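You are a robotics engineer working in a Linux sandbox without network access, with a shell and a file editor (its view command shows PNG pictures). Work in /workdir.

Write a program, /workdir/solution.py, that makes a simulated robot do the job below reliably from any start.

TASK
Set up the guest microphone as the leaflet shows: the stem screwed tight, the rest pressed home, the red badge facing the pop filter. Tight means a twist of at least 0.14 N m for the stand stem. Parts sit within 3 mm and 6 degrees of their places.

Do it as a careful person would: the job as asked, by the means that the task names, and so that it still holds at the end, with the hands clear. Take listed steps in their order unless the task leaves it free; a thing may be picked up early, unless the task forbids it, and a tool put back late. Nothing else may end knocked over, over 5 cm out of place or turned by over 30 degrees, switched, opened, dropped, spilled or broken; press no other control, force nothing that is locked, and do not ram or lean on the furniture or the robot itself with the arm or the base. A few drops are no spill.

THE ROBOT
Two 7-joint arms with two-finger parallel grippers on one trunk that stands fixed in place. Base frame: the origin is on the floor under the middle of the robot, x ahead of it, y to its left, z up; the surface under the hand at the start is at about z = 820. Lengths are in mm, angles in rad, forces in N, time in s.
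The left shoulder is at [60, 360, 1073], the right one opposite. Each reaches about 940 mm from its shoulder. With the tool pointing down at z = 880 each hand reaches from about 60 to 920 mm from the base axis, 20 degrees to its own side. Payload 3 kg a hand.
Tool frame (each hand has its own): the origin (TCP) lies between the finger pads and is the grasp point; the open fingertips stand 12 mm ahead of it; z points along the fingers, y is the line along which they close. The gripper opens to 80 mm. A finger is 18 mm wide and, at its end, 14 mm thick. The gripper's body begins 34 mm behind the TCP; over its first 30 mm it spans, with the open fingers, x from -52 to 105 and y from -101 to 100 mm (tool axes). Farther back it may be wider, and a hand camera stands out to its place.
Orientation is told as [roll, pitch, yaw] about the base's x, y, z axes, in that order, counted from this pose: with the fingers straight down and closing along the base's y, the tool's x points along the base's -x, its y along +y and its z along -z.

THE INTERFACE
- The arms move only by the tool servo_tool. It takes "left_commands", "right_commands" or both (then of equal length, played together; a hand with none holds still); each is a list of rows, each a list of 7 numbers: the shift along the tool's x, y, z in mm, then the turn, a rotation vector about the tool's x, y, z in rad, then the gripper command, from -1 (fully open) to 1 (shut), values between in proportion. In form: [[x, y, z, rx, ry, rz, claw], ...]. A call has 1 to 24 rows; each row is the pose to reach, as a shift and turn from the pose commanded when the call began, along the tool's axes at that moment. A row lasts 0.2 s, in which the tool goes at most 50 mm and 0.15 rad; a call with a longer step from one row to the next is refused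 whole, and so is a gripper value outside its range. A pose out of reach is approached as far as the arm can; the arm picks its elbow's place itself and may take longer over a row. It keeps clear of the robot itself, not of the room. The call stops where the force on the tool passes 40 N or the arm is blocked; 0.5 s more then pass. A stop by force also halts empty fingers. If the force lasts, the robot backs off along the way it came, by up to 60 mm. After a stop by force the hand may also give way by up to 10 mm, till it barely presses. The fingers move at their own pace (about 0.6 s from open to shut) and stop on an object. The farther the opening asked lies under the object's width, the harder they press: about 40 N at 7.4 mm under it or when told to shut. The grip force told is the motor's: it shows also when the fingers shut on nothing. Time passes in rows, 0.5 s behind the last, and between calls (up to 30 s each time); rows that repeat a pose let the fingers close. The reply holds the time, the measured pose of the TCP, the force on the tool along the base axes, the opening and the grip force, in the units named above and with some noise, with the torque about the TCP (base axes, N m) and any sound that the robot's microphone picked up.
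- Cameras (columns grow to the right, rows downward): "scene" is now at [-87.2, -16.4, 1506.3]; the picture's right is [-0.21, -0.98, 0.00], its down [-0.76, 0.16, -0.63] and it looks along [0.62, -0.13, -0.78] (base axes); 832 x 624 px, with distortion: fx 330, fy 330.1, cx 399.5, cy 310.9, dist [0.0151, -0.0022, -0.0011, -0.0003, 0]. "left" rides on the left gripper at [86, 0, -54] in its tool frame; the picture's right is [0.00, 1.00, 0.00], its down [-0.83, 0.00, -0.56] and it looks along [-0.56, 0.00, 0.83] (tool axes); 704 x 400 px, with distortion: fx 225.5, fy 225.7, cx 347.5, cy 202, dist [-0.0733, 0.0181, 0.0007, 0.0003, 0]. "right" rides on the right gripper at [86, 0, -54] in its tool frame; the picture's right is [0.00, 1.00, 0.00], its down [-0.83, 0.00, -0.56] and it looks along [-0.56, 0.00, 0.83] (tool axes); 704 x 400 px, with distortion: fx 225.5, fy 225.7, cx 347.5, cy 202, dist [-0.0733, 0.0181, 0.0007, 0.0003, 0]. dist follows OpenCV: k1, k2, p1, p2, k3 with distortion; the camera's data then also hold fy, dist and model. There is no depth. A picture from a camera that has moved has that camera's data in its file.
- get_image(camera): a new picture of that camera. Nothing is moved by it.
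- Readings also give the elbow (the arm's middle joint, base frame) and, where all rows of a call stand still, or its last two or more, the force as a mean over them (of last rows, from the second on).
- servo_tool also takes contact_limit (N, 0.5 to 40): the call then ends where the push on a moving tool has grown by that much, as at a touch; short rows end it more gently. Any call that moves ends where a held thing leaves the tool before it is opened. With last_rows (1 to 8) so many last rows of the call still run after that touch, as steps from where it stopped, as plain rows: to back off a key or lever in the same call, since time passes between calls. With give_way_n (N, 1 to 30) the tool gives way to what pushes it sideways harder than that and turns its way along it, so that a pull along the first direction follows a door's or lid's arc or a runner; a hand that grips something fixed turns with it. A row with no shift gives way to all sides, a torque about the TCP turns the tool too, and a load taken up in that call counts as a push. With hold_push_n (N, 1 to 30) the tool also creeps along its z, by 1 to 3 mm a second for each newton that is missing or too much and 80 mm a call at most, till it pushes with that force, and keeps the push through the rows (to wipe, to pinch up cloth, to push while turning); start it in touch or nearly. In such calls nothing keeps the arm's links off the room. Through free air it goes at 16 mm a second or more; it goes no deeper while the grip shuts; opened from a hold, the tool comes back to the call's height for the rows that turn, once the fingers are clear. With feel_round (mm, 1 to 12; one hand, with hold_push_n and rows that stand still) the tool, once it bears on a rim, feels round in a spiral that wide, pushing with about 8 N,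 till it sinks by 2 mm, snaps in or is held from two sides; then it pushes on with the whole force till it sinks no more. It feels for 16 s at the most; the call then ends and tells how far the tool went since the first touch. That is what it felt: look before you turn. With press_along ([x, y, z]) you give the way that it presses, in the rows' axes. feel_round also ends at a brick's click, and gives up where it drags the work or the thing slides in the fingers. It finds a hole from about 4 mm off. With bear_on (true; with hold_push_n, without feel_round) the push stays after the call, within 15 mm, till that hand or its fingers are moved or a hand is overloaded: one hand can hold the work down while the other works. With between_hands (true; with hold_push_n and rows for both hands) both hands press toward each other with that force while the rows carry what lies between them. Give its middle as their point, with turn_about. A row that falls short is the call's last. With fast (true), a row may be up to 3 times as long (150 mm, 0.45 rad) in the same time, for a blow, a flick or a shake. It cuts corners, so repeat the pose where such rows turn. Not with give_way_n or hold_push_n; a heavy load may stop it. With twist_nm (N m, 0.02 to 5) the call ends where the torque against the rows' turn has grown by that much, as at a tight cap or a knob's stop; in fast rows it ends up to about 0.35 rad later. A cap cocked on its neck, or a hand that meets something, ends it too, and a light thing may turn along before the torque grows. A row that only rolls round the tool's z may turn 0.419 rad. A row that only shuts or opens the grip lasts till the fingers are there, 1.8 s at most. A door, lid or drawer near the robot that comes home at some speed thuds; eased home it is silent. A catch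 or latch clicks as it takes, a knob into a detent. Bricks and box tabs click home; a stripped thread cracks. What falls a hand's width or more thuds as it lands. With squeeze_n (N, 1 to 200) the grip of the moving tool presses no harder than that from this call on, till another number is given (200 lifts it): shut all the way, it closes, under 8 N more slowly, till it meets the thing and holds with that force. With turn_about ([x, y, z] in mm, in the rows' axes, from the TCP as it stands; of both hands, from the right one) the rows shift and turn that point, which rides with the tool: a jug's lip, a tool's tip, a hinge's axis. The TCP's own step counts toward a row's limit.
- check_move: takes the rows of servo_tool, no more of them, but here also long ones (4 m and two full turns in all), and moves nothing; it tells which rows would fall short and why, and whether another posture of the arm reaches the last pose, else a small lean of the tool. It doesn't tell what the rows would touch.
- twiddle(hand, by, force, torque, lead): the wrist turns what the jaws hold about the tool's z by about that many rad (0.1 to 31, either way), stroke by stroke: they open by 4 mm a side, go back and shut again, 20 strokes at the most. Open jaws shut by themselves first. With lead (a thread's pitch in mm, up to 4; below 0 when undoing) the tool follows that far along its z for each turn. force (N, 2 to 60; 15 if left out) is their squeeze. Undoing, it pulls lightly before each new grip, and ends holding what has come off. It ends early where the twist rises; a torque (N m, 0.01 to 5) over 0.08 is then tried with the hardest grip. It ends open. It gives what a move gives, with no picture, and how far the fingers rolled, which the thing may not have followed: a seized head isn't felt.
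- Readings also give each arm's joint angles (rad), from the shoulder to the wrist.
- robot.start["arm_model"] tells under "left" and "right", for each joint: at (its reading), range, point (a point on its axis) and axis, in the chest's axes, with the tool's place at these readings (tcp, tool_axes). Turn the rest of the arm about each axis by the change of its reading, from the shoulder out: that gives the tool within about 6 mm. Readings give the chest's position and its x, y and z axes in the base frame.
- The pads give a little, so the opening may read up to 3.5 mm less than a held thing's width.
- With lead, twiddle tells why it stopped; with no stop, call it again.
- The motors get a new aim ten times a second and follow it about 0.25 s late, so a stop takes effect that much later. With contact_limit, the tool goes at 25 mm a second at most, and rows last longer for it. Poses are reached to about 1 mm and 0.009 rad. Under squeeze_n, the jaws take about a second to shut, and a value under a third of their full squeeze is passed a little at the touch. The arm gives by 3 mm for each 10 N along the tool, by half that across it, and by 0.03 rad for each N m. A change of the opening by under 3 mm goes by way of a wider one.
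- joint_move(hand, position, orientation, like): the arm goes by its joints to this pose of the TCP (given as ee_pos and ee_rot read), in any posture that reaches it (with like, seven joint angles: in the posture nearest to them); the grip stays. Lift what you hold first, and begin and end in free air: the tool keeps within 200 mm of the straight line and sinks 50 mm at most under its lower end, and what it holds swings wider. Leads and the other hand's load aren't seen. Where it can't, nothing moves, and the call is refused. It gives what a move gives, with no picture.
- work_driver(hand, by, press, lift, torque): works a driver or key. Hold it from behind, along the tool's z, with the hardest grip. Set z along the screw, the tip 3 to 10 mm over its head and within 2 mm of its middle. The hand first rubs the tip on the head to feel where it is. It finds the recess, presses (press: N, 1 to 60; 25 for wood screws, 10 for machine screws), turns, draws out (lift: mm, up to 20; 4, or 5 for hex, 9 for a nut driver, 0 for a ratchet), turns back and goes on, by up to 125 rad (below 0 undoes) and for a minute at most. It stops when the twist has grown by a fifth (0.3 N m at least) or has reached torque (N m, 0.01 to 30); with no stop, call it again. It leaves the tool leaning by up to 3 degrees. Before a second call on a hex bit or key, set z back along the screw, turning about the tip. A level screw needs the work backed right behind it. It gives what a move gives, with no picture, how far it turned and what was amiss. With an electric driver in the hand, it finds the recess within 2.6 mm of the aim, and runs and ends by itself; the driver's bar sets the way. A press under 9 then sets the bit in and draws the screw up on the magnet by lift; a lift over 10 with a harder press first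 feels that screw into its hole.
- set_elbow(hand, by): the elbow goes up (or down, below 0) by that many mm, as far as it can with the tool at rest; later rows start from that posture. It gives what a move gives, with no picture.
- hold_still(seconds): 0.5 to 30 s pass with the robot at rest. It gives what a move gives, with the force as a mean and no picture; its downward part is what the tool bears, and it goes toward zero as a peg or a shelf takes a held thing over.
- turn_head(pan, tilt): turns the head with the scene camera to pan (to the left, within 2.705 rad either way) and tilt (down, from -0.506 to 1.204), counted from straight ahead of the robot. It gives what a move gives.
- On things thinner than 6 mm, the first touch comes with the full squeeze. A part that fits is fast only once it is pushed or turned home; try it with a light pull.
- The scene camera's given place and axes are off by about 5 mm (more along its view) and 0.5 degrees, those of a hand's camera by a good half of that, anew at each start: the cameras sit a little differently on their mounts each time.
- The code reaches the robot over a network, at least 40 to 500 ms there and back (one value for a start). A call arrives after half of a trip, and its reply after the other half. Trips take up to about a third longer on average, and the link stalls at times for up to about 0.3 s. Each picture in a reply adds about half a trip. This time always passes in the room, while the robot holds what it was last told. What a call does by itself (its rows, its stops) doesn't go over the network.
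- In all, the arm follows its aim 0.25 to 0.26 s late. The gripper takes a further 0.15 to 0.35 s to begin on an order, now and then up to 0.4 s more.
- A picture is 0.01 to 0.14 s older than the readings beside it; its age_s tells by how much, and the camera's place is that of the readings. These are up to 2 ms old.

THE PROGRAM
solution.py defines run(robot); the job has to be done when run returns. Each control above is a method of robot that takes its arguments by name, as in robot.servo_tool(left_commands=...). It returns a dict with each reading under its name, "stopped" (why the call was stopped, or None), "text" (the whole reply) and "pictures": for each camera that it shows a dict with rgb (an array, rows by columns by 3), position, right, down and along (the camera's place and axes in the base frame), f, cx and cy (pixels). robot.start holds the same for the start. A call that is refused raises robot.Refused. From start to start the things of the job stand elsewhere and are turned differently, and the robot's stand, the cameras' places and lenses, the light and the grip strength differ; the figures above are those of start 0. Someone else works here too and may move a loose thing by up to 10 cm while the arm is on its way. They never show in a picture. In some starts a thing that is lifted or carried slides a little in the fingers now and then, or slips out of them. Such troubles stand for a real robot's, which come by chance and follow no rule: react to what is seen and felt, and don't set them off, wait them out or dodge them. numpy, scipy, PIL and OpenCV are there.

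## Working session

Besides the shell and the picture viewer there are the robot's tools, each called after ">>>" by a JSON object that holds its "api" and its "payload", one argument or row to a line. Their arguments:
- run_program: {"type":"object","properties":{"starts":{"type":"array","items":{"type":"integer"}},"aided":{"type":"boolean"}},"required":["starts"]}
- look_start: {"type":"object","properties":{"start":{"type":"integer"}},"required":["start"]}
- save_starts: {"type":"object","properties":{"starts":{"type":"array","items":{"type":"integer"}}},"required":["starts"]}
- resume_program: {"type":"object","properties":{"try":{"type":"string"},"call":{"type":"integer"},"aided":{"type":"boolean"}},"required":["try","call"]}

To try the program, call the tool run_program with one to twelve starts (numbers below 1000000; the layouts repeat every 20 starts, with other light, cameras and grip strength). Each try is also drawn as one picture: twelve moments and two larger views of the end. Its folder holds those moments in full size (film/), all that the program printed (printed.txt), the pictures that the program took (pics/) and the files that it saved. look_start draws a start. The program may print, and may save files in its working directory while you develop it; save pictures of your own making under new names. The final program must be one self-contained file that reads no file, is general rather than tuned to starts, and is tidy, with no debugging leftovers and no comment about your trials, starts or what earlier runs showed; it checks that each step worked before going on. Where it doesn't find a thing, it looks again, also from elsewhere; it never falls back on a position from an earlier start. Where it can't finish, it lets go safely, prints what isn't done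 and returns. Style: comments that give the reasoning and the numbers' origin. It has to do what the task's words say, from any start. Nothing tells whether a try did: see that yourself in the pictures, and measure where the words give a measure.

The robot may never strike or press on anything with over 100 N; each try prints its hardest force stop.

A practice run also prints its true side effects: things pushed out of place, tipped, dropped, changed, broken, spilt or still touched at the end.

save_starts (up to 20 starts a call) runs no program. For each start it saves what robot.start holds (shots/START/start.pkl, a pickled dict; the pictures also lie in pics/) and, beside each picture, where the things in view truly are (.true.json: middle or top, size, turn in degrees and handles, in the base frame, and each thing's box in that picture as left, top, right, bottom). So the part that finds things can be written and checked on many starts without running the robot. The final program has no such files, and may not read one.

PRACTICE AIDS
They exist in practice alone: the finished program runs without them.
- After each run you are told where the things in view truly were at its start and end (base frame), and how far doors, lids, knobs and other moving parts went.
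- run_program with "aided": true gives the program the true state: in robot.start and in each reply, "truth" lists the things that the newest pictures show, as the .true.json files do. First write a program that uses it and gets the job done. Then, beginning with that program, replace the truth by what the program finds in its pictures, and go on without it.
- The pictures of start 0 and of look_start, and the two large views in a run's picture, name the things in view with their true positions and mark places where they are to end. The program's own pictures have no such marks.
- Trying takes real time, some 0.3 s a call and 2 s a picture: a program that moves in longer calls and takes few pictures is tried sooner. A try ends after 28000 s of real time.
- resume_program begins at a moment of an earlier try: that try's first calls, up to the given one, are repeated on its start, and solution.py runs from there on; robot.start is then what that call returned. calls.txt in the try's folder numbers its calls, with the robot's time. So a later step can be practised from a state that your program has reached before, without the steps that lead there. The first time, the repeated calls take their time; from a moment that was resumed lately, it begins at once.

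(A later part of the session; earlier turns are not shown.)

View /workdir/dev/m50a.png

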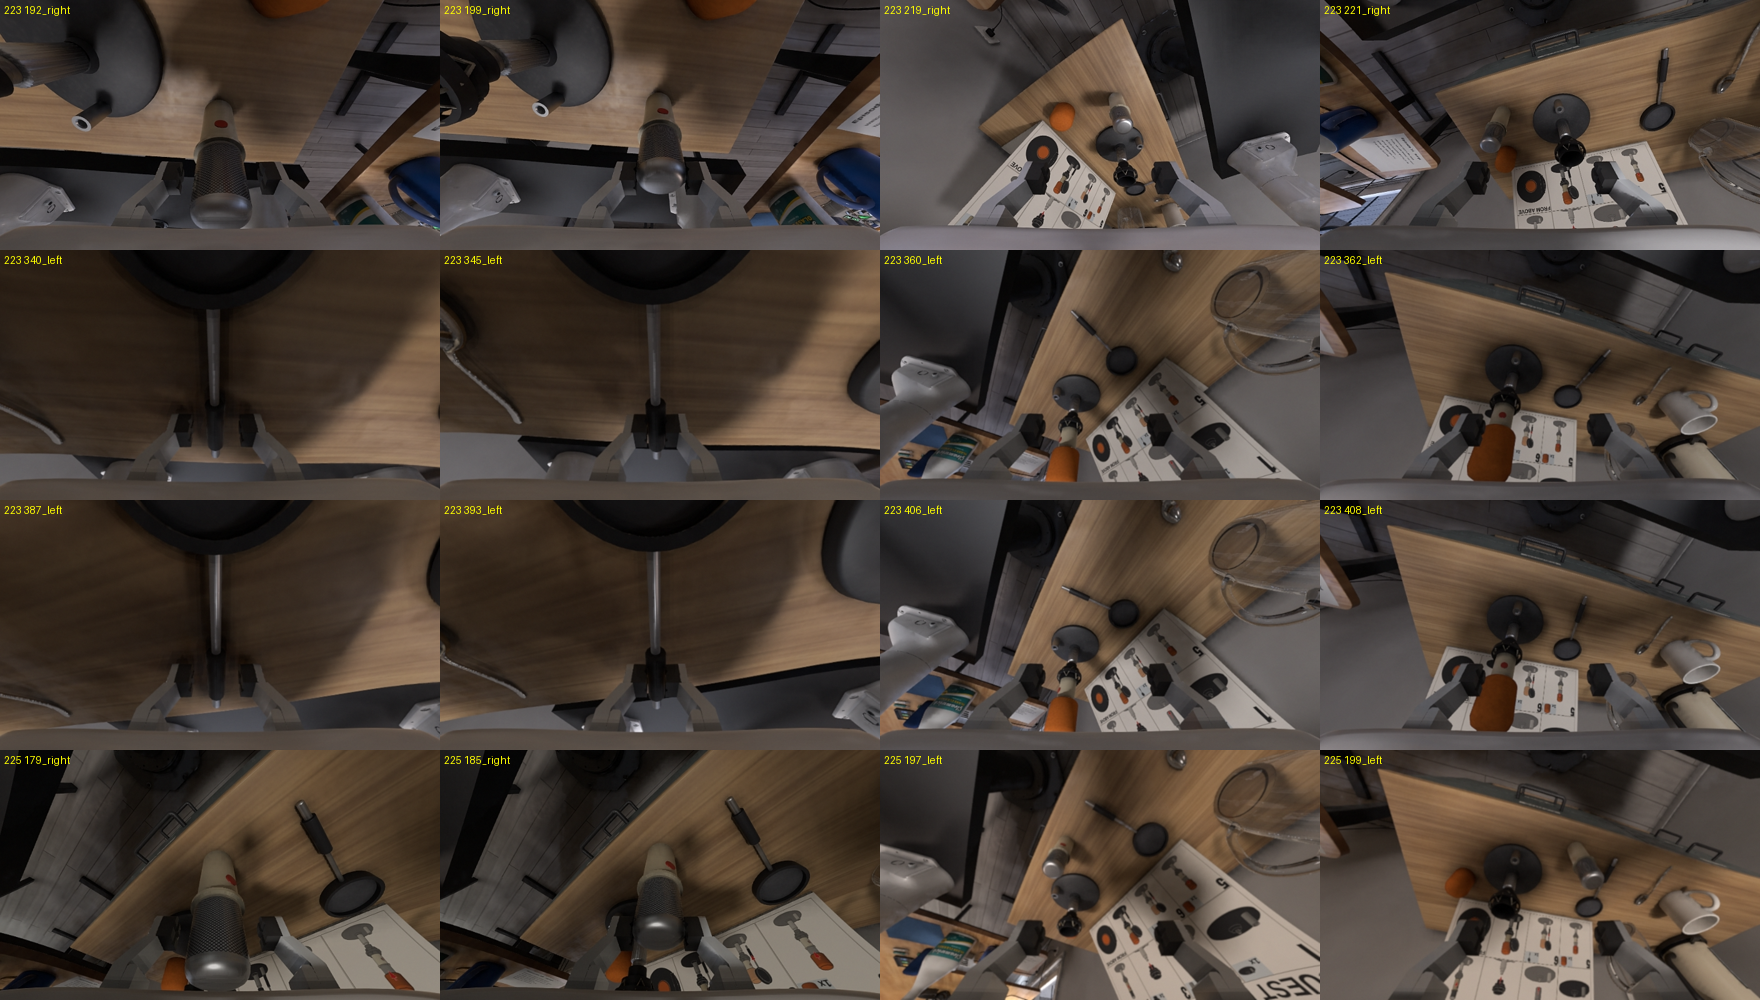

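View /workdir/dev/m50b.png

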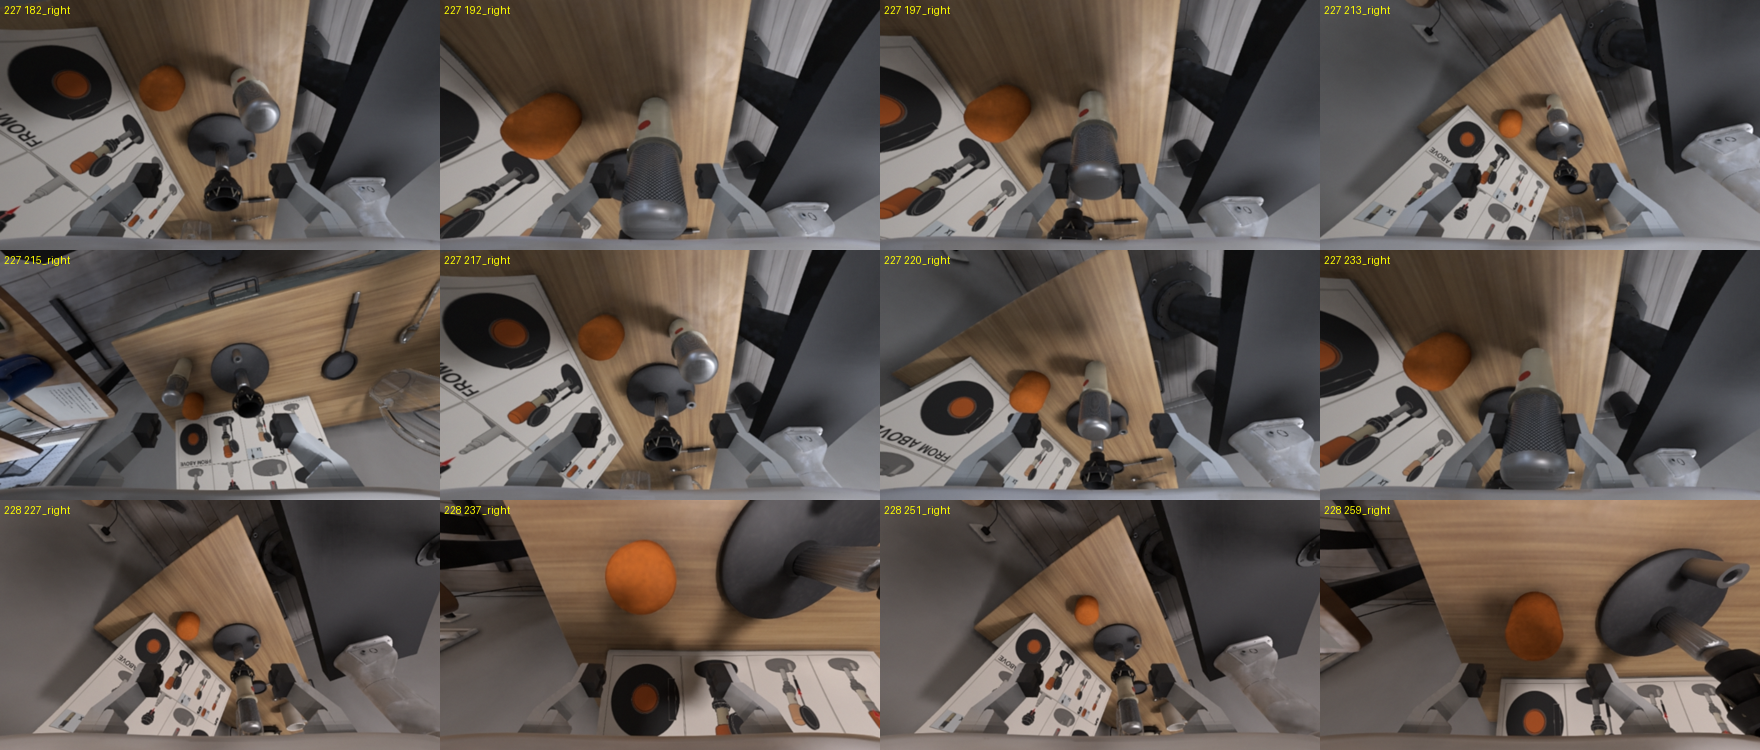

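>>> {"api": "run_program", "payload": {
  "starts": [230,231,232,233,234,235,236,237,238,239],
  "aided": false
}}

```text
start 230: the program ran to its end; ended at 653 s after 302 calls; force stops 0; side effects: none; picture: runs/051_start230/film.png
truly, at the start (base frame, mm): guest microphone middle [394.0, -239.0, 884.0], turned 91.0 degrees; stand stem middle [442.0, 48.0, 855.0], turned -177.0 degrees; shock mount middle [521.0, 59.0, 845.0], turned -100.0 degrees; foam hood middle [506.0, -197.0, 851.0], turned 141.0 degrees; pop filter middle [475.0, 169.0, 827.0], turned -80.0 degrees; teaspoon middle [420.0, 320.0, 827.0], turned -5.0 degrees; water jug middle [630.0, 330.0, 925.0], turned -90.0 degrees; mug middle [430.0, 420.0, 867.0], turned 180.0 degrees; microphone foot middle [470.0, -65.0, 845.0], turned -90.0 degrees; leaflet middle [701.0, -45.0, 953.0], turned -90.0 degrees; spray bottle trigger middle [222.0, -545.0, 1045.0], turned to -0.0 degrees (shut 0.0, open 20.0); cards drawer middle [463.0, -36.0, 691.0], slid to 0.0 (shut 0.0, open 300.0)
truly, at the end (base frame, mm): guest microphone middle [469.0, -64.0, 988.0], turned -91.0 degrees; stand stem middle [469.0, -65.0, 882.0], turned -138.0 degrees; shock mount middle [469.0, -65.0, 929.0], turned -121.0 degrees; foam hood middle [469.0, -64.0, 1034.0], turned 155.0 degrees; pop filter middle [413.0, -64.0, 954.0], turned -91.0 degrees; spray bottle trigger middle [222.0, -545.0, 1045.0], turned to -0.0 degrees (shut 0.0, open 20.0); mug middle [430.0, 420.0, 867.0], turned 180.0 degrees; teaspoon middle [420.0, 320.0, 827.0], turned -5.0 degrees; water jug middle [630.0, 330.0, 925.0], turned -90.0 degrees; spray bottle middle [185.0, -545.0, 955.0], turned 180.0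 degrees; mug middle [315.0, -560.0, 867.0], turned 110.0 degrees; script sheet middle [455.0, -620.0, 820.0], its own corners [[369.0, -715.0, 820.0], [515.0, -733.0, 821.0], [541.0, -525.0, 820.0], [394.0, -507.0, 820.0]], 100% lying open; kettle switch middle [564.0, 612.0, 858.0], turned to 0.0 degrees (shut 0.0, open 14.0); on air switch middle [808.0, -415.0, 1120.0], turned to -0.0 degrees (shut 0.0, open 24.0); tumbler middle [180.0, -635.0, 866.0], turned -90.0 degrees; coaster middle [305.0, -675.0, 823.0], turned -73.0 degrees
truly, parts that move: spray bottle trigger turns from 0 (shut) to 20 (open) degrees: -0 at the start, -0 to -0 on the way, -0 at the end; cards drawer slides from 0 (shut) to 300 (open) mm: 0 at the start, 0 to 0 on the way, 0 at the end; kettle switch turns from 0 (shut) to 14 (open) degrees: 0 at the start, 0 to 0 on the way, 0 at the end; kettle lid turns from 0 (shut) to 82 (open) degrees: -0 at the start, -0 to -0 on the way, -0 at the end; on air switch turns from 0 (shut) to 24 (open) degrees: -0 at the start, -0 to -0 on the way, -0 at the end; cleaning drawer slides from 0 (shut) to 300 (open) mm: 0 at the start, 0 to 0 on the way, 0 at the end; stationery drawer slides from 0 (shut) to 300 (open) mm: 0 at the start, 0 to 0 on the way, 0 at the end
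The microphone is set up.

start 231: the program ran to its end; ended at 617 s after 320 calls; force stops 0; side effects: none; picture: runs/051_start231/film.png
truly, at the start (base frame, mm): guest microphone middle [491.0, 76.0, 884.0], turned -47.0 degrees; stand stem middle [414.0, 47.0, 855.0], turned 156.0 degrees; shock mount middle [601.0, 61.0, 845.0], turned -90.0 degrees; foam hood middle [503.0, -249.0, 851.0], turned 41.0 degrees; pop filter middle [495.0, 192.0, 827.0], turned -89.0 degrees; water jug middle [680.0, 330.0, 925.0], turned -90.0 degrees; tumbler middle [750.0, 200.0, 1368.0], turned -90.0 degrees; succulent middle [760.0, -130.0, 1374.0], turned -90.0 degrees; mug middle [780.0, 370.0, 1369.0], turned 140.0 degrees; mug middle [480.0, 420.0, 867.0], turned 180.0 degrees; tumbler middle [750.0, 100.0, 1368.0], turned -90.0 degrees; teaspoon middle [470.0, 320.0, 827.0], turned -5.0 degrees; leaflet middle [749.0, -65.0, 953.0], turned -90.0 degrees; microphone foot middle [520.0, -65.0, 845.0], turned -90.0 degrees; mug middle [735.0, 555.0, 1369.0], turned -110.0 degrees; kettle base plug middle [858.0, 480.0, 980.0], turned -90.0 degrees
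truly, at the end (base frame, mm): guest microphone middle [520.0, -65.0, 988.0], turned -90.0 degrees; stand stem middle [520.0, -65.0, 882.0], turned -175.0 degrees; shock mount middle [520.0, -65.0, 929.0], turned -115.0 degrees; foam hood middle [520.0, -65.0, 1034.0], turned 33.0 degrees; pop filter middle [464.0, -65.0, 954.0], turned -91.0 degrees; spray bottle trigger middle [272.0, -545.0, 1045.0], turned to -0.0 degrees (shut 0.0, open 20.0); mug middle [480.0, 420.0, 867.0], turned 180.0 degrees; spray bottle middle [235.0, -545.0, 955.0], turned 180.0 degrees; mug middle [365.0, -560.0, 867.0], turned 110.0 degrees; teaspoon middle [470.0, 320.0, 827.0], turned -5.0 degrees; water jug middle [680.0, 330.0, 925.0], turned -90.0 degrees; tumbler middle [230.0, -635.0, 866.0], turned -90.0 degrees; script sheet middle [505.0, -620.0, 820.0], its own corners [[419.0, -715.0, 820.0], [565.0, -733.0, 821.0], [591.0, -525.0, 820.0], [444.0, -507.0, 820.0]], 100% lying open; coaster middle [355.0, -675.0, 823.0], turned -73.0 degrees; kettle switch middle [614.0, 612.0, 858.0], turned to 0.0 degrees (shut 0.0, open 14.0)
truly, parts that move: kettle switch turns from 0 (shut) to 14 (open) degrees: 0 at the start, 0 to 0 on the way, 0 at the end; spray bottle trigger turns from 0 (shut) to 20 (open) degrees: -0 at the start, -0 to -0 on the way, -0 at the end; kettle lid turns from 0 (shut) to 82 (open) degrees: -0 at the start, -0 to -0 on the way, -0 at the end; cards drawer slides from 0 (shut) to 300 (open) mm: 0 at the start, 0 to 0 on the way, 0 at the end; on air switch turns from 0 (shut) to 24 (open) degrees: -0 at the start, -0 to -0 on the way, -0 at the end; cleaning drawer slides from 0 (shut) to 300 (open) mm: 0 at the start, 0 to 0 on the way, 0 at the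 end; stationery drawer slides from 0 (shut) to 300 (open) mm: 0 at the start, 0 to 0 on the way, 0 at the end
Trying again: the foam hood is not where it was.
The microphone is set up.

start 232: the program ran to its end; ended at 577 s after 279 calls; force stops 0; side effects: none; picture: runs/051_start232/film.png
truly, at the start (base frame, mm): guest microphone middle [458.0, 19.0, 884.0], turned -66.0 degrees; stand stem middle [412.0, -81.0, 855.0], turned 173.0 degrees; shock mount middle [538.0, 6.0, 845.0], turned -82.0 degrees; foam hood middle [432.0, -309.0, 851.0], turned 171.0 degrees; pop filter middle [523.0, 120.0, 827.0], turned -92.0 degrees; water jug middle [680.0, 280.0, 925.0], turned -90.0 degrees; spray bottle trigger middle [272.0, -595.0, 1045.0], turned to -0.0 degrees (shut 0.0, open 20.0); teaspoon middle [470.0, 270.0, 827.0], turned -5.0 degrees; microphone foot middle [520.0, -115.0, 845.0], turned -90.0 degrees; leaflet middle [722.0, -157.0, 953.0], turned -89.0 degrees; mug middle [480.0, 370.0, 867.0], turned 180.0 degrees; spray bottle middle [235.0, -595.0, 955.0], turned -180.0 degrees; mug middle [365.0, -610.0, 867.0], turned 110.0 degrees; kettle base plug middle [858.0, 430.0, 980.0], turned -90.0 degrees
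truly, at the end (base frame, mm): guest microphone middle [519.0, -115.0, 988.0], turned -88.0 degrees; stand stem middle [519.0, -115.0, 882.0], turned -150.0 degrees; shock mount middle [519.0, -115.0, 929.0], turned -128.0 degrees; foam hood middle [519.0, -115.0, 1034.0], turned 161.0 degrees; pop filter middle [463.0, -115.0, 954.0], turned -91.0 degrees; spray bottle trigger middle [272.0, -595.0, 1045.0], turned to -0.0 degrees (shut 0.0, open 20.0); mug middle [480.0, 370.0, 867.0], turned 180.0 degrees; spray bottle middle [235.0, -595.0, 955.0], turned -180.0 degrees; teaspoon middle [470.0, 270.0, 827.0], turned -5.0 degrees; mug middle [365.0, -610.0, 867.0], turned 110.0 degrees; water jug middle [680.0, 280.0, 925.0], turned -90.0 degrees; kettle switch middle [613.0, 563.0, 858.0], turned to 0.0 degrees (shut 0.0, open 14.0); microphone foot middle [519.0, -115.0, 845.0], turned -90.0 degrees; tumbler middle [230.0, -685.0, 866.0], turned -90.0 degrees; script sheet middle [505.0, -670.0, 820.0], its own corners [[419.0, -765.0, 820.0], [566.0, -783.0, 821.0], [591.0, -575.0, 820.0], [444.0, -557.0, 820.0]], 100% lying open
truly, parts that move: spray bottle trigger turns from 0 (shut) to 20 (open) degrees: -0 at the start, -0 to -0 on the way, -0 at the end; kettle switch turns from 0 (shut) to 14 (open) degrees: 0 at the start, 0 to 0 on the way, 0 at the end; kettle lid turns from 0 (shut) to 82 (open) degrees: -0 at the start, -0 to -0 on the way, -0 at the end; cards drawer slides from 0 (shut) to 300 (open) mm: 0 at the start, 0 to 0 on the way, 0 at the end; on air switch turns from 0 (shut) to 24 (open) degrees: -0 at the start, -0 to -0 on the way, -0 at the end; cleaning drawer slides from 0 (shut) to 300 (open) mm: 0 at the start, 0 to 0 on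 the way, 0 at the end; stationery drawer slides from 0 (shut) to 300 (open) mm: 0 at the start, 0 to 0 on the way, 0 at the end
The microphone is set up.

start 233: the program ran to its end; ended at 562 s after 283 calls; force stops 0; side effects: none; picture: runs/051_start233/film.png
truly, at the start (base frame, mm): guest microphone middle [675.0, -293.0, 884.0], turned -105.0 degrees; stand stem middle [617.0, -180.0, 855.0], turned 144.0 degrees; shock mount middle [652.0, 77.0, 845.0], turned 94.0 degrees; foam hood middle [696.0, -211.0, 851.0], turned -99.0 degrees; pop filter middle [616.0, 178.0, 827.0], turned -90.0 degrees; spray bottle trigger middle [372.0, -545.0, 1045.0], turned to -0.0 degrees (shut 0.0, open 20.0); water jug middle [780.0, 330.0, 925.0], turned -90.0 degrees; tumbler middle [850.0, 200.0, 1368.0], turned -90.0 degrees; tumbler middle [850.0, 100.0, 1368.0], turned -90.0 degrees; teaspoon middle [570.0, 320.0, 827.0], turned -5.0 degrees; mug middle [580.0, 420.0, 867.0], turned 180.0 degrees; mug middle [465.0, -560.0, 867.0], turned 110.0 degrees; spray bottle middle [335.0, -545.0, 955.0], turned -180.0 degrees; mug middle [880.0, 370.0, 1369.0], turned 140.0 degrees; microphone foot middle [620.0, -65.0, 845.0], turned -90.0 degrees; leaflet middle [849.0, -73.0, 953.0], turned -88.0 degrees
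truly, at the end (base frame, mm): guest microphone middle [619.0, -65.0, 988.0], turned -90.0 degrees; stand stem middle [619.0, -65.0, 882.0], turned -133.0 degrees; shock mount middle [619.0, -65.0, 929.0], turned 72.0 degrees; foam hood middle [619.0, -65.0, 1034.0], turned -109.0 degrees; pop filter middle [563.0, -65.0, 954.0], turned -91.0 degrees; spray bottle trigger middle [372.0, -545.0, 1045.0], turned to -0.0 degrees (shut 0.0, open 20.0); spray bottle middle [335.0, -545.0, 955.0], turned -180.0 degrees; mug middle [465.0, -560.0, 867.0], turned 110.0 degrees; mug middle [580.0, 420.0, 867.0], turned 180.0 degrees; teaspoon middle [570.0, 320.0, 827.0], turned -5.0 degrees; tumbler middle [330.0, -635.0, 866.0], turned -90.0 degrees; coaster middle [455.0, -675.0, 823.0], turned -73.0 degrees
truly, parts that move: spray bottle trigger turns from 0 (shut) to 20 (open) degrees: -0 at the start, -0 to -0 on the way, -0 at the end; cards drawer slides from 0 (shut) to 300 (open) mm: 0 at the start, 0 to 0 on the way, 0 at the end; on air switch turns from 0 (shut) to 24 (open) degrees: -0 at the start, -0 to -0 on the way, -0 at the end; cleaning drawer slides from 0 (shut) to 300 (open) mm: 0 at the start, 0 to 0 on the way, 0 at the end; stationery drawer slides from 0 (shut) to 300 (open) mm: 0 at the start, 0 to 0 on the way, 0 at the end
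The microphone is set up.

start 234: the program ran to its end; ended at 639 s after 301 calls; force stops 0; side effects: none; picture: runs/051_start234/film.png
truly, at the start (base frame, mm): guest microphone middle [506.0, -198.0, 884.0], turned -76.0 degrees; stand stem middle [517.0, 261.0, 855.0], turned 80.0 degrees; shock mount middle [542.0, 68.0, 845.0], turned 135.0 degrees; foam hood middle [599.0, -265.0, 851.0], turned -115.0 degrees; pop filter middle [544.0, 183.0, 827.0], turned -88.0 degrees; water jug middle [730.0, 330.0, 925.0], turned -90.0 degrees; tumbler middle [800.0, 200.0, 1368.0], turned -90.0 degrees; mug middle [530.0, 420.0, 867.0], turned 180.0 degrees; teaspoon middle [520.0, 320.0, 827.0], turned -5.0 degrees; spray bottle trigger middle [322.0, -545.0, 1045.0], turned to -0.0 degrees (shut 0.0, open 20.0); tumbler middle [800.0, 100.0, 1368.0], turned -90.0 degrees; mug middle [830.0, 370.0, 1369.0], turned 140.0 degrees; microphone foot middle [570.0, -65.0, 845.0], turned -90.0 degrees; succulent middle [810.0, -130.0, 1374.0], turned -90.0 degrees; spray bottle middle [285.0, -545.0, 955.0], turned -180.0 degrees; mug middle [785.0, 555.0, 1369.0], turned -110.0 degrees
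truly, at the end (base frame, mm): guest microphone middle [569.0, -66.0, 988.0], turned -90.0 degrees; stand stem middle [569.0, -66.0, 882.0], turned 105.0 degrees; shock mount middle [569.0, -66.0, 929.0], turned 160.0 degrees; foam hood middle [569.0, -66.0, 1034.0], turned -105.0 degrees; pop filter middle [513.0, -66.0, 954.0], turned -91.0 degrees; spray bottle trigger middle [322.0, -545.0, 1045.0], turned to -0.0 degrees (shut 0.0, open 20.0); spray bottle middle [285.0, -545.0, 955.0], turned -180.0 degrees; mug middle [530.0, 420.0, 867.0], turned 180.0 degrees; mug middle [415.0, -560.0, 867.0], turned 110.0 degrees; teaspoon middle [520.0, 320.0, 827.0], turned -5.0 degrees; tumbler middle [280.0, -635.0, 866.0], turned -90.0 degrees; water jug middle [730.0, 330.0, 925.0], turned -90.0 degrees; coaster middle [405.0, -675.0, 823.0], turned -73.0 degrees; script sheet middle [555.0, -620.0, 820.0], its own corners [[469.0, -715.0, 820.0], [616.0, -733.0, 821.0], [641.0, -525.0, 820.0], [494.0, -507.0, 820.0]], 100% lying open
truly, parts that move: spray bottle trigger turns from 0 (shut) to 20 (open) degrees: -0 at the start, -0 to -0 on the way, -0 at the end; cards drawer slides from 0 (shut) to 300 (open) mm: 0 at the start, 0 to 0 on the way, 0 at the end; on air switch turns from 0 (shut) to 24 (open) degrees: -0 at the start, -0 to -0 on the way, -0 at the end; stationery drawer slides from 0 (shut) to 300 (open) mm: 0 at the start, 0 to 0 on the way, 0 at the end; kettle switch turns from 0 (shut) to 14 (open) degrees: 0 at the start, 0 to 0 on the way, 0 at the end; spares drawer slides from 0 (shut) to 300 (open) mm: 0 at the start, 0 to 0 on the way, 0 at the end; cleaning drawer slides from 0 (shut) to 300 (open) mm: 0 at the start, 0 to 0 on the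 way, 0 at the end
Trying again: the foam hood is not where it was.
The microphone is set up.

start 235: the program ran to its end; ended at 611 s after 335 calls; force stops 0; side effects: none; picture: runs/051_start235/film.png
truly, at the start (base frame, mm): guest microphone middle [381.0, -197.0, 884.0], turned 99.0 degrees; stand stem middle [316.0, 70.0, 855.0], turned -66.0 degrees; shock mount middle [405.0, 60.0, 845.0], turned -80.0 degrees; foam hood middle [483.0, -279.0, 851.0], turned -123.0 degrees; pop filter middle [426.0, 169.0, 827.0], turned -94.0 degrees; tumbler middle [650.0, 100.0, 1368.0], turned -90.0 degrees; leaflet middle [649.0, -65.0, 953.0], turned -90.0 degrees; water jug middle [580.0, 330.0, 925.0], turned -90.0 degrees; succulent middle [660.0, -130.0, 1374.0], turned -90.0 degrees; teaspoon middle [370.0, 320.0, 827.0], turned -5.0 degrees; microphone foot middle [420.0, -65.0, 845.0], turned -90.0 degrees; mug middle [380.0, 420.0, 867.0], turned 180.0 degrees; script sheet middle [405.0, -620.0, 820.0], its own corners [[319.0, -715.0, 820.0], [466.0, -733.0, 821.0], [491.0, -525.0, 820.0], [344.0, -507.0, 820.0]], 100% lying open; mug middle [265.0, -560.0, 867.0], turned 110.0 degrees
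truly, at the end (base frame, mm): guest microphone middle [418.0, -65.0, 988.0], turned -91.0 degrees; stand stem middle [417.0, -65.0, 882.0], turned 142.0 degrees; shock mount middle [417.0, -65.0, 929.0], turned -46.0 degrees; foam hood middle [418.0, -65.0, 1034.0], turned -113.0 degrees; pop filter middle [361.0, -65.0, 954.0], turned -92.0 degrees; spray bottle trigger middle [172.0, -545.0, 1045.0], turned to -0.0 degrees (shut 0.0, open 20.0); mug middle [380.0, 420.0, 867.0], turned 180.0 degrees; water jug middle [580.0, 330.0, 925.0], turned -90.0 degrees; teaspoon middle [370.0, 320.0, 827.0], turned -5.0 degrees; mug middle [265.0, -560.0, 867.0], turned 110.0 degrees; spray bottle middle [135.0, -545.0, 955.0], turned -180.0 degrees; on air switch middle [758.0, -415.0, 1120.0], turned to -0.0 degrees (shut 0.0, open 24.0); mug middle [680.0, 370.0, 1369.0], turned 140.0 degrees; kettle lid middle [611.0, 665.0, 1035.0], turned to -0.0 degrees (shut 0.0, open 82.0); tumbler middle [650.0, 200.0, 1368.0], turned -90.0 degrees; kettle switch middle [513.0, 613.0, 858.0], turned to 0.0 degrees (shut 0.0, open 14.0)
truly, parts that move: kettle lid turns from 0 (shut) to 82 (open) degrees: -0 at the start, -0 to -0 on the way, -0 at the end; kettle switch turns from 0 (shut) to 14 (open) degrees: 0 at the start, 0 to 0 on the way, 0 at the end; spray bottle trigger turns from 0 (shut) to 20 (open) degrees: -0 at the start, -0 to -0 on the way, -0 at the end; on air switch turns from 0 (shut) to 24 (open) degrees: -0 at the start, -0 to -0 on the way, -0 at the end; cards drawer slides from 0 (shut) to 300 (open) mm: 0 at the start, 0 to 0 on the way, 0 at the end; cleaning drawer slides from 0 (shut) to 300 (open) mm: 0 at the start, 0 to 0 on the way, 0 at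 the end; stationery drawer slides from 0 (shut) to 300 (open) mm: 0 at the start, 0 to 0 on the way, 0 at the end
Trying again: the pop filter is not firmly in the fingers.
The microphone is set up.

start 236: the program ran to its end; ended at 663 s after 302 calls; force stops 0; side effects: none; picture: runs/051_start236/film.png
truly, at the start (base frame, mm): guest microphone middle [474.0, -197.0, 884.0], turned -165.0 degrees; stand stem middle [366.0, -127.0, 855.0], turned 56.0 degrees; shock mount middle [480.0, 75.0, 845.0], turned -85.0 degrees; foam hood middle [530.0, -286.0, 851.0], turned 25.0 degrees; pop filter middle [481.0, 168.0, 827.0], turned -88.0 degrees; leaflet middle [699.0, -65.0, 953.0], turned -90.0 degrees; tumbler middle [700.0, 100.0, 1368.0], turned -90.0 degrees; succulent middle [710.0, -130.0, 1374.0], turned -90.0 degrees; water jug middle [630.0, 330.0, 925.0], turned -90.0 degrees; microphone foot middle [470.0, -65.0, 845.0], turned -90.0 degrees; teaspoon middle [420.0, 320.0, 827.0], turned -5.0 degrees; mug middle [430.0, 420.0, 867.0], turned 180.0 degrees; mug middle [730.0, 370.0, 1369.0], turned 140.0 degrees; script sheet middle [455.0, -620.0, 820.0], its own corners [[369.0, -715.0, 820.0], [515.0, -733.0, 821.0], [541.0, -525.0, 820.0], [394.0, -507.0, 820.0]], 100% lying open; mug middle [315.0, -560.0, 867.0], turned 110.0 degrees; spray bottle trigger middle [222.0, -545.0, 1045.0], turned to -0.0 degrees (shut 0.0, open 20.0)
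truly, at the end (base frame, mm): guest microphone middle [470.0, -65.0, 988.0], turned -92.0 degrees; stand stem middle [469.0, -65.0, 882.0], turned 116.0 degrees; shock mount middle [469.0, -65.0, 929.0], turned -99.0 degrees; foam hood middle [470.0, -65.0, 1034.0], turned 12.0 degrees; pop filter middle [413.0, -65.0, 954.0], turned -91.0 degrees; spray bottle trigger middle [222.0, -545.0, 1045.0], turned to -0.0 degrees (shut 0.0, open 20.0); mug middle [430.0, 420.0, 867.0], turned 180.0 degrees; teaspoon middle [420.0, 320.0, 827.0], turned -5.0 degrees; spray bottle middle [185.0, -545.0, 955.0], turned 180.0 degrees; mug middle [315.0, -560.0, 867.0], turned 110.0 degrees; water jug middle [630.0, 330.0, 925.0], turned -90.0 degrees; script sheet middle [455.0, -620.0, 820.0], its own corners [[369.0, -715.0, 820.0], [515.0, -733.0, 821.0], [541.0, -525.0, 820.0], [394.0, -507.0, 820.0]], 100% lying open; kettle switch middle [564.0, 612.0, 858.0], turned to 0.0 degrees (shut 0.0, open 14.0); mug middle [730.0, 370.0, 1369.0], turned 140.0 degrees; mug middle [685.0, 555.0, 1369.0], turned -110.0 degrees; tumbler middle [700.0, 200.0, 1368.0], turned -90.0 degrees
truly, parts that move: spray bottle trigger turns from 0 (shut) to 20 (open) degrees: -0 at the start, -0 to -0 on the way, -0 at the end; kettle switch turns from 0 (shut) to 14 (open) degrees: 0 at the start, 0 to 0 on the way, 0 at the end; kettle lid turns from 0 (shut) to 82 (open) degrees: -0 at the start, -0 to -0 on the way, -0 at the end; cards drawer slides from 0 (shut) to 300 (open) mm: 0 at the start, 0 to 0 on the way, 0 at the end; on air switch turns from 0 (shut) to 24 (open) degrees: -0 at the start, -0 to -0 on the way, -0 at the end; cleaning drawer slides from 0 (shut) to 300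 (open) mm: 0 at the start, 0 to 0 on the way, 0 at the end; stationery drawer slides from 0 (shut) to 300 (open) mm: 0 at the start, 0 to 0 on the way, 0 at the end
Trying again: the foam hood is not where it was.
The microphone is set up.

start 237: the program ran to its end; ended at 613 s after 281 calls; force stops 0; side effects: none; picture: runs/051_start237/film.png
truly, at the start (base frame, mm): guest microphone middle [530.0, -186.0, 884.0], turned -75.0 degrees; stand stem middle [687.0, -173.0, 855.0], turned 126.0 degrees; shock mount middle [636.0, 56.0, 845.0], turned -82.0 degrees; foam hood middle [665.0, -246.0, 851.0], turned 22.0 degrees; pop filter middle [622.0, 174.0, 827.0], turned -93.0 degrees; water jug middle [780.0, 330.0, 925.0], turned -90.0 degrees; teaspoon middle [570.0, 320.0, 827.0], turned -5.0 degrees; mug middle [580.0, 420.0, 867.0], turned 180.0 degrees; spray bottle trigger middle [372.0, -545.0, 1045.0], turned to -0.0 degrees (shut 0.0, open 20.0); tumbler middle [850.0, 200.0, 1368.0], turned -90.0 degrees; microphone foot middle [620.0, -65.0, 845.0], turned -90.0 degrees; tumbler middle [850.0, 100.0, 1368.0], turned -90.0 degrees; spray bottle middle [335.0, -545.0, 955.0], turned 180.0 degrees; mug middle [880.0, 370.0, 1369.0], turned 140.0 degrees; mug middle [465.0, -560.0, 867.0], turned 110.0 degrees; leaflet middle [849.0, -65.0, 953.0], turned -90.0 degrees
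truly, at the end (base frame, mm): guest microphone middle [618.0, -64.0, 988.0], turned -89.0 degrees; stand stem middle [618.0, -64.0, 882.0], turned 154.0 degrees; shock mount middle [618.0, -64.0, 929.0], turned -126.0 degrees; foam hood middle [618.0, -64.0, 1034.0], turned 12.0 degrees; pop filter middle [562.0, -64.0, 954.0], turned -90.0 degrees; spray bottle trigger middle [372.0, -545.0, 1045.0], turned to -0.0 degrees (shut 0.0, open 20.0); spray bottle middle [335.0, -545.0, 955.0], turned 180.0 degrees; mug middle [465.0, -560.0, 867.0], turned 110.0 degrees; mug middle [580.0, 420.0, 867.0], turned 180.0 degrees; teaspoon middle [570.0, 320.0, 827.0], turned -5.0 degrees; tumbler middle [330.0, -635.0, 866.0], turned -90.0 degrees; coaster middle [455.0, -675.0, 823.0], turned -73.0 degrees
truly, parts that move: spray bottle trigger turns from 0 (shut) to 20 (open) degrees: -0 at the start, -0 to -0 on the way, -0 at the end; cards drawer slides from 0 (shut) to 300 (open) mm: 0 at the start, 0 to 0 on the way, 0 at the end; on air switch turns from 0 (shut) to 24 (open) degrees: -0 at the start, -0 to -0 on the way, -0 at the end; cleaning drawer slides from 0 (shut) to 300 (open) mm: 0 at the start, 0 to 0 on the way, 0 at the end; stationery drawer slides from 0 (shut) to 300 (open) mm: 0 at the start, 0 to 0 on the way, 0 at the end
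The microphone is set up.

start 238: the program ran to its end; ended at 1146 s after 514 calls; force stops 0; side effects: none; picture: runs/051_start238/film.png
truly, at the start (base frame, mm): guest microphone middle [624.0, -352.0, 884.0], turned 119.0 degrees; stand stem middle [465.0, 20.0, 855.0], turned -86.0 degrees; shock mount middle [631.0, 9.0, 845.0], turned -180.0 degrees; foam hood middle [532.0, -241.0, 851.0], turned 104.0 degrees; pop filter middle [553.0, 108.0, 827.0], turned -83.0 degrees; water jug middle [730.0, 280.0, 925.0], turned -90.0 degrees; teaspoon middle [520.0, 270.0, 827.0], turned -5.0 degrees; tumbler middle [800.0, 150.0, 1368.0], turned -90.0 degrees; microphone foot middle [570.0, -115.0, 845.0], turned -90.0 degrees; mug middle [530.0, 370.0, 867.0], turned 180.0 degrees; tumbler middle [800.0, 50.0, 1368.0], turned -90.0 degrees; leaflet middle [797.0, -159.0, 953.0], turned -88.0 degrees; mug middle [830.0, 320.0, 1369.0], turned 140.0 degrees; spray bottle trigger middle [322.0, -595.0, 1045.0], turned to -0.0 degrees (shut 0.0, open 20.0); succulent middle [810.0, -180.0, 1374.0], turned -90.0 degrees; kettle base plug middle [908.0, 430.0, 980.0], turned -90.0 degrees
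truly, at the end (base frame, mm): guest microphone middle [569.0, -115.0, 988.0], turned -88.0 degrees; stand stem middle [569.0, -115.0, 882.0], turned -47.0 degrees; shock mount middle [569.0, -115.0, 929.0], turned -154.0 degrees; foam hood middle [569.0, -115.0, 1034.0], turned 88.0 degrees; pop filter middle [559.0, 12.0, 827.0], turned -57.0 degrees; spray bottle trigger middle [322.0, -595.0, 1045.0], turned to -0.0 degrees (shut 0.0, open 20.0); mug middle [530.0, 370.0, 867.0], turned 180.0 degrees; spray bottle middle [285.0, -595.0, 955.0], turned -180.0 degrees; mug middle [415.0, -610.0, 867.0], turned 110.0 degrees; teaspoon middle [520.0, 270.0, 827.0], turned -5.0 degrees; water jug middle [730.0, 280.0, 925.0], turned -90.0 degrees; tumbler middle [280.0, -685.0, 866.0], turned -90.0 degrees; kettle switch middle [663.0, 563.0, 858.0], turned to 0.0 degrees (shut 0.0, open 14.0)
truly, parts that move: spray bottle trigger turns from 0 (shut) to 20 (open) degrees: -0 at the start, -0 to -0 on the way, -0 at the end; kettle switch turns from 0 (shut) to 14 (open) degrees: 0 at the start, 0 to 0 on the way, 0 at the end; cards drawer slides from 0 (shut) to 300 (open) mm: 0 at the start, 0 to 0 on the way, 0 at the end; on air switch turns from 0 (shut) to 24 (open) degrees: -0 at the start, -0 to -0 on the way, -0 at the end; cleaning drawer slides from 0 (shut) to 300 (open) mm: 0 at the start, 0 to 0 on the way, 0 at the end; stationery drawer slides from 0 (shut) to 300 (open) mm: 0 at the start, 0 to 0 on the way, 0 at the end
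Trying again: the pop filter is not where it was.
Trying again: the pop filter is not firmly in the fingers.
Trying again: the pop filter is not firmly in the fingers.
Trying again: the fingers do not get round the pop filter.
Trying again: the fingers do not get round the pop filter.
Trying again: the hands have no room at the pop filter.
Trying again: the hands have no room at the pop filter.
Trying again: the hands have no room at the pop filter.
Trying again: the hands have no room at the pop filter.
Trying again: the hands have no room at the pop filter.
Trying again: the hands have no room at the pop filter.
Trying again: the hands have no room at the pop filter.
Not fitted: pop filter.

start 239: the program ran to its end; ended at 544 s after 290 calls; force stops 0; side effects: none; picture: runs/051_start239/film.png
truly, at the start (base frame, mm): guest microphone middle [451.0, -101.0, 884.0], turned 45.0 degrees; stand stem middle [642.0, -267.0, 855.0], turned -116.0 degrees; shock mount middle [502.0, 5.0, 845.0], turned -97.0 degrees; foam hood middle [572.0, -307.0, 851.0], turned -15.0 degrees; pop filter middle [570.0, 124.0, 827.0], turned -95.0 degrees; teaspoon middle [520.0, 270.0, 827.0], turned -5.0 degrees; water jug middle [730.0, 280.0, 925.0], turned -90.0 degrees; spray bottle trigger middle [322.0, -595.0, 1045.0], turned to -0.0 degrees (shut 0.0, open 20.0); mug middle [530.0, 370.0, 867.0], turned 180.0 degrees; spray bottle middle [285.0, -595.0, 955.0], turned 180.0 degrees; microphone foot middle [570.0, -115.0, 845.0], turned -90.0 degrees; mug middle [415.0, -610.0, 867.0], turned 110.0 degrees; tumbler middle [800.0, 150.0, 1368.0], turned -90.0 degrees; tumbler middle [800.0, 50.0, 1368.0], turned -90.0 degrees; leaflet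 middle [802.0, -124.0, 953.0], turned -90.0 degrees; cards drawer middle [563.0, -86.0, 691.0], slid to 0.0 (shut 0.0, open 300.0)
truly, at the end (base frame, mm): guest microphone middle [569.0, -115.0, 988.0], turned -89.0 degrees; stand stem middle [570.0, -116.0, 882.0], turned 103.0 degrees; shock mount middle [570.0, -116.0, 929.0], turned -117.0 degrees; foam hood middle [569.0, -115.0, 1034.0], turned -25.0 degrees; pop filter middle [514.0, -116.0, 954.0], turned -91.0 degrees; spray bottle trigger middle [322.0, -595.0, 1045.0], turned to -0.0 degrees (shut 0.0, open 20.0); mug middle [530.0, 370.0, 867.0], turned 180.0 degrees; spray bottle middle [285.0, -595.0, 955.0], turned 180.0 degrees; mug middle [415.0, -610.0, 867.0], turned 110.0 degrees; teaspoon middle [520.0, 270.0, 827.0], turned -5.0 degrees; water jug middle [730.0, 280.0, 925.0], turned -90.0 degrees; tumbler middle [280.0, -685.0, 866.0], turned -90.0 degrees; kettle switch middle [664.0, 562.0, 858.0], turned to 0.0 degrees (shut 0.0, open 14.0); microphone foot middle [570.0, -116.0, 845.0], turned -90.0 degrees
truly, parts that move: spray bottle trigger turns from 0 (shut) to 20 (open) degrees: -0 at the start, -0 to -0 on the way, -0 at the end; cards drawer slides from 0 (shut) to 300 (open) mm: 0 at the start, 0 to 0 on the way, 0 at the end; kettle switch turns from 0 (shut) to 14 (open) degrees: 0 at the start, 0 to 0 on the way, 0 at the end; on air switch turns from 0 (shut) to 24 (open) degrees: -0 at the start, -0 to -0 on the way, -0 at the end; cleaning drawer slides from 0 (shut) to 300 (open) mm: 0 at the start, 0 to 0 on the way, 0 at the end; stationery drawer slides from 0 (shut) to 300 (open) mm: 0 at the start, 0 to 0 on the way, 0 at the end
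The microphone is set up.
```

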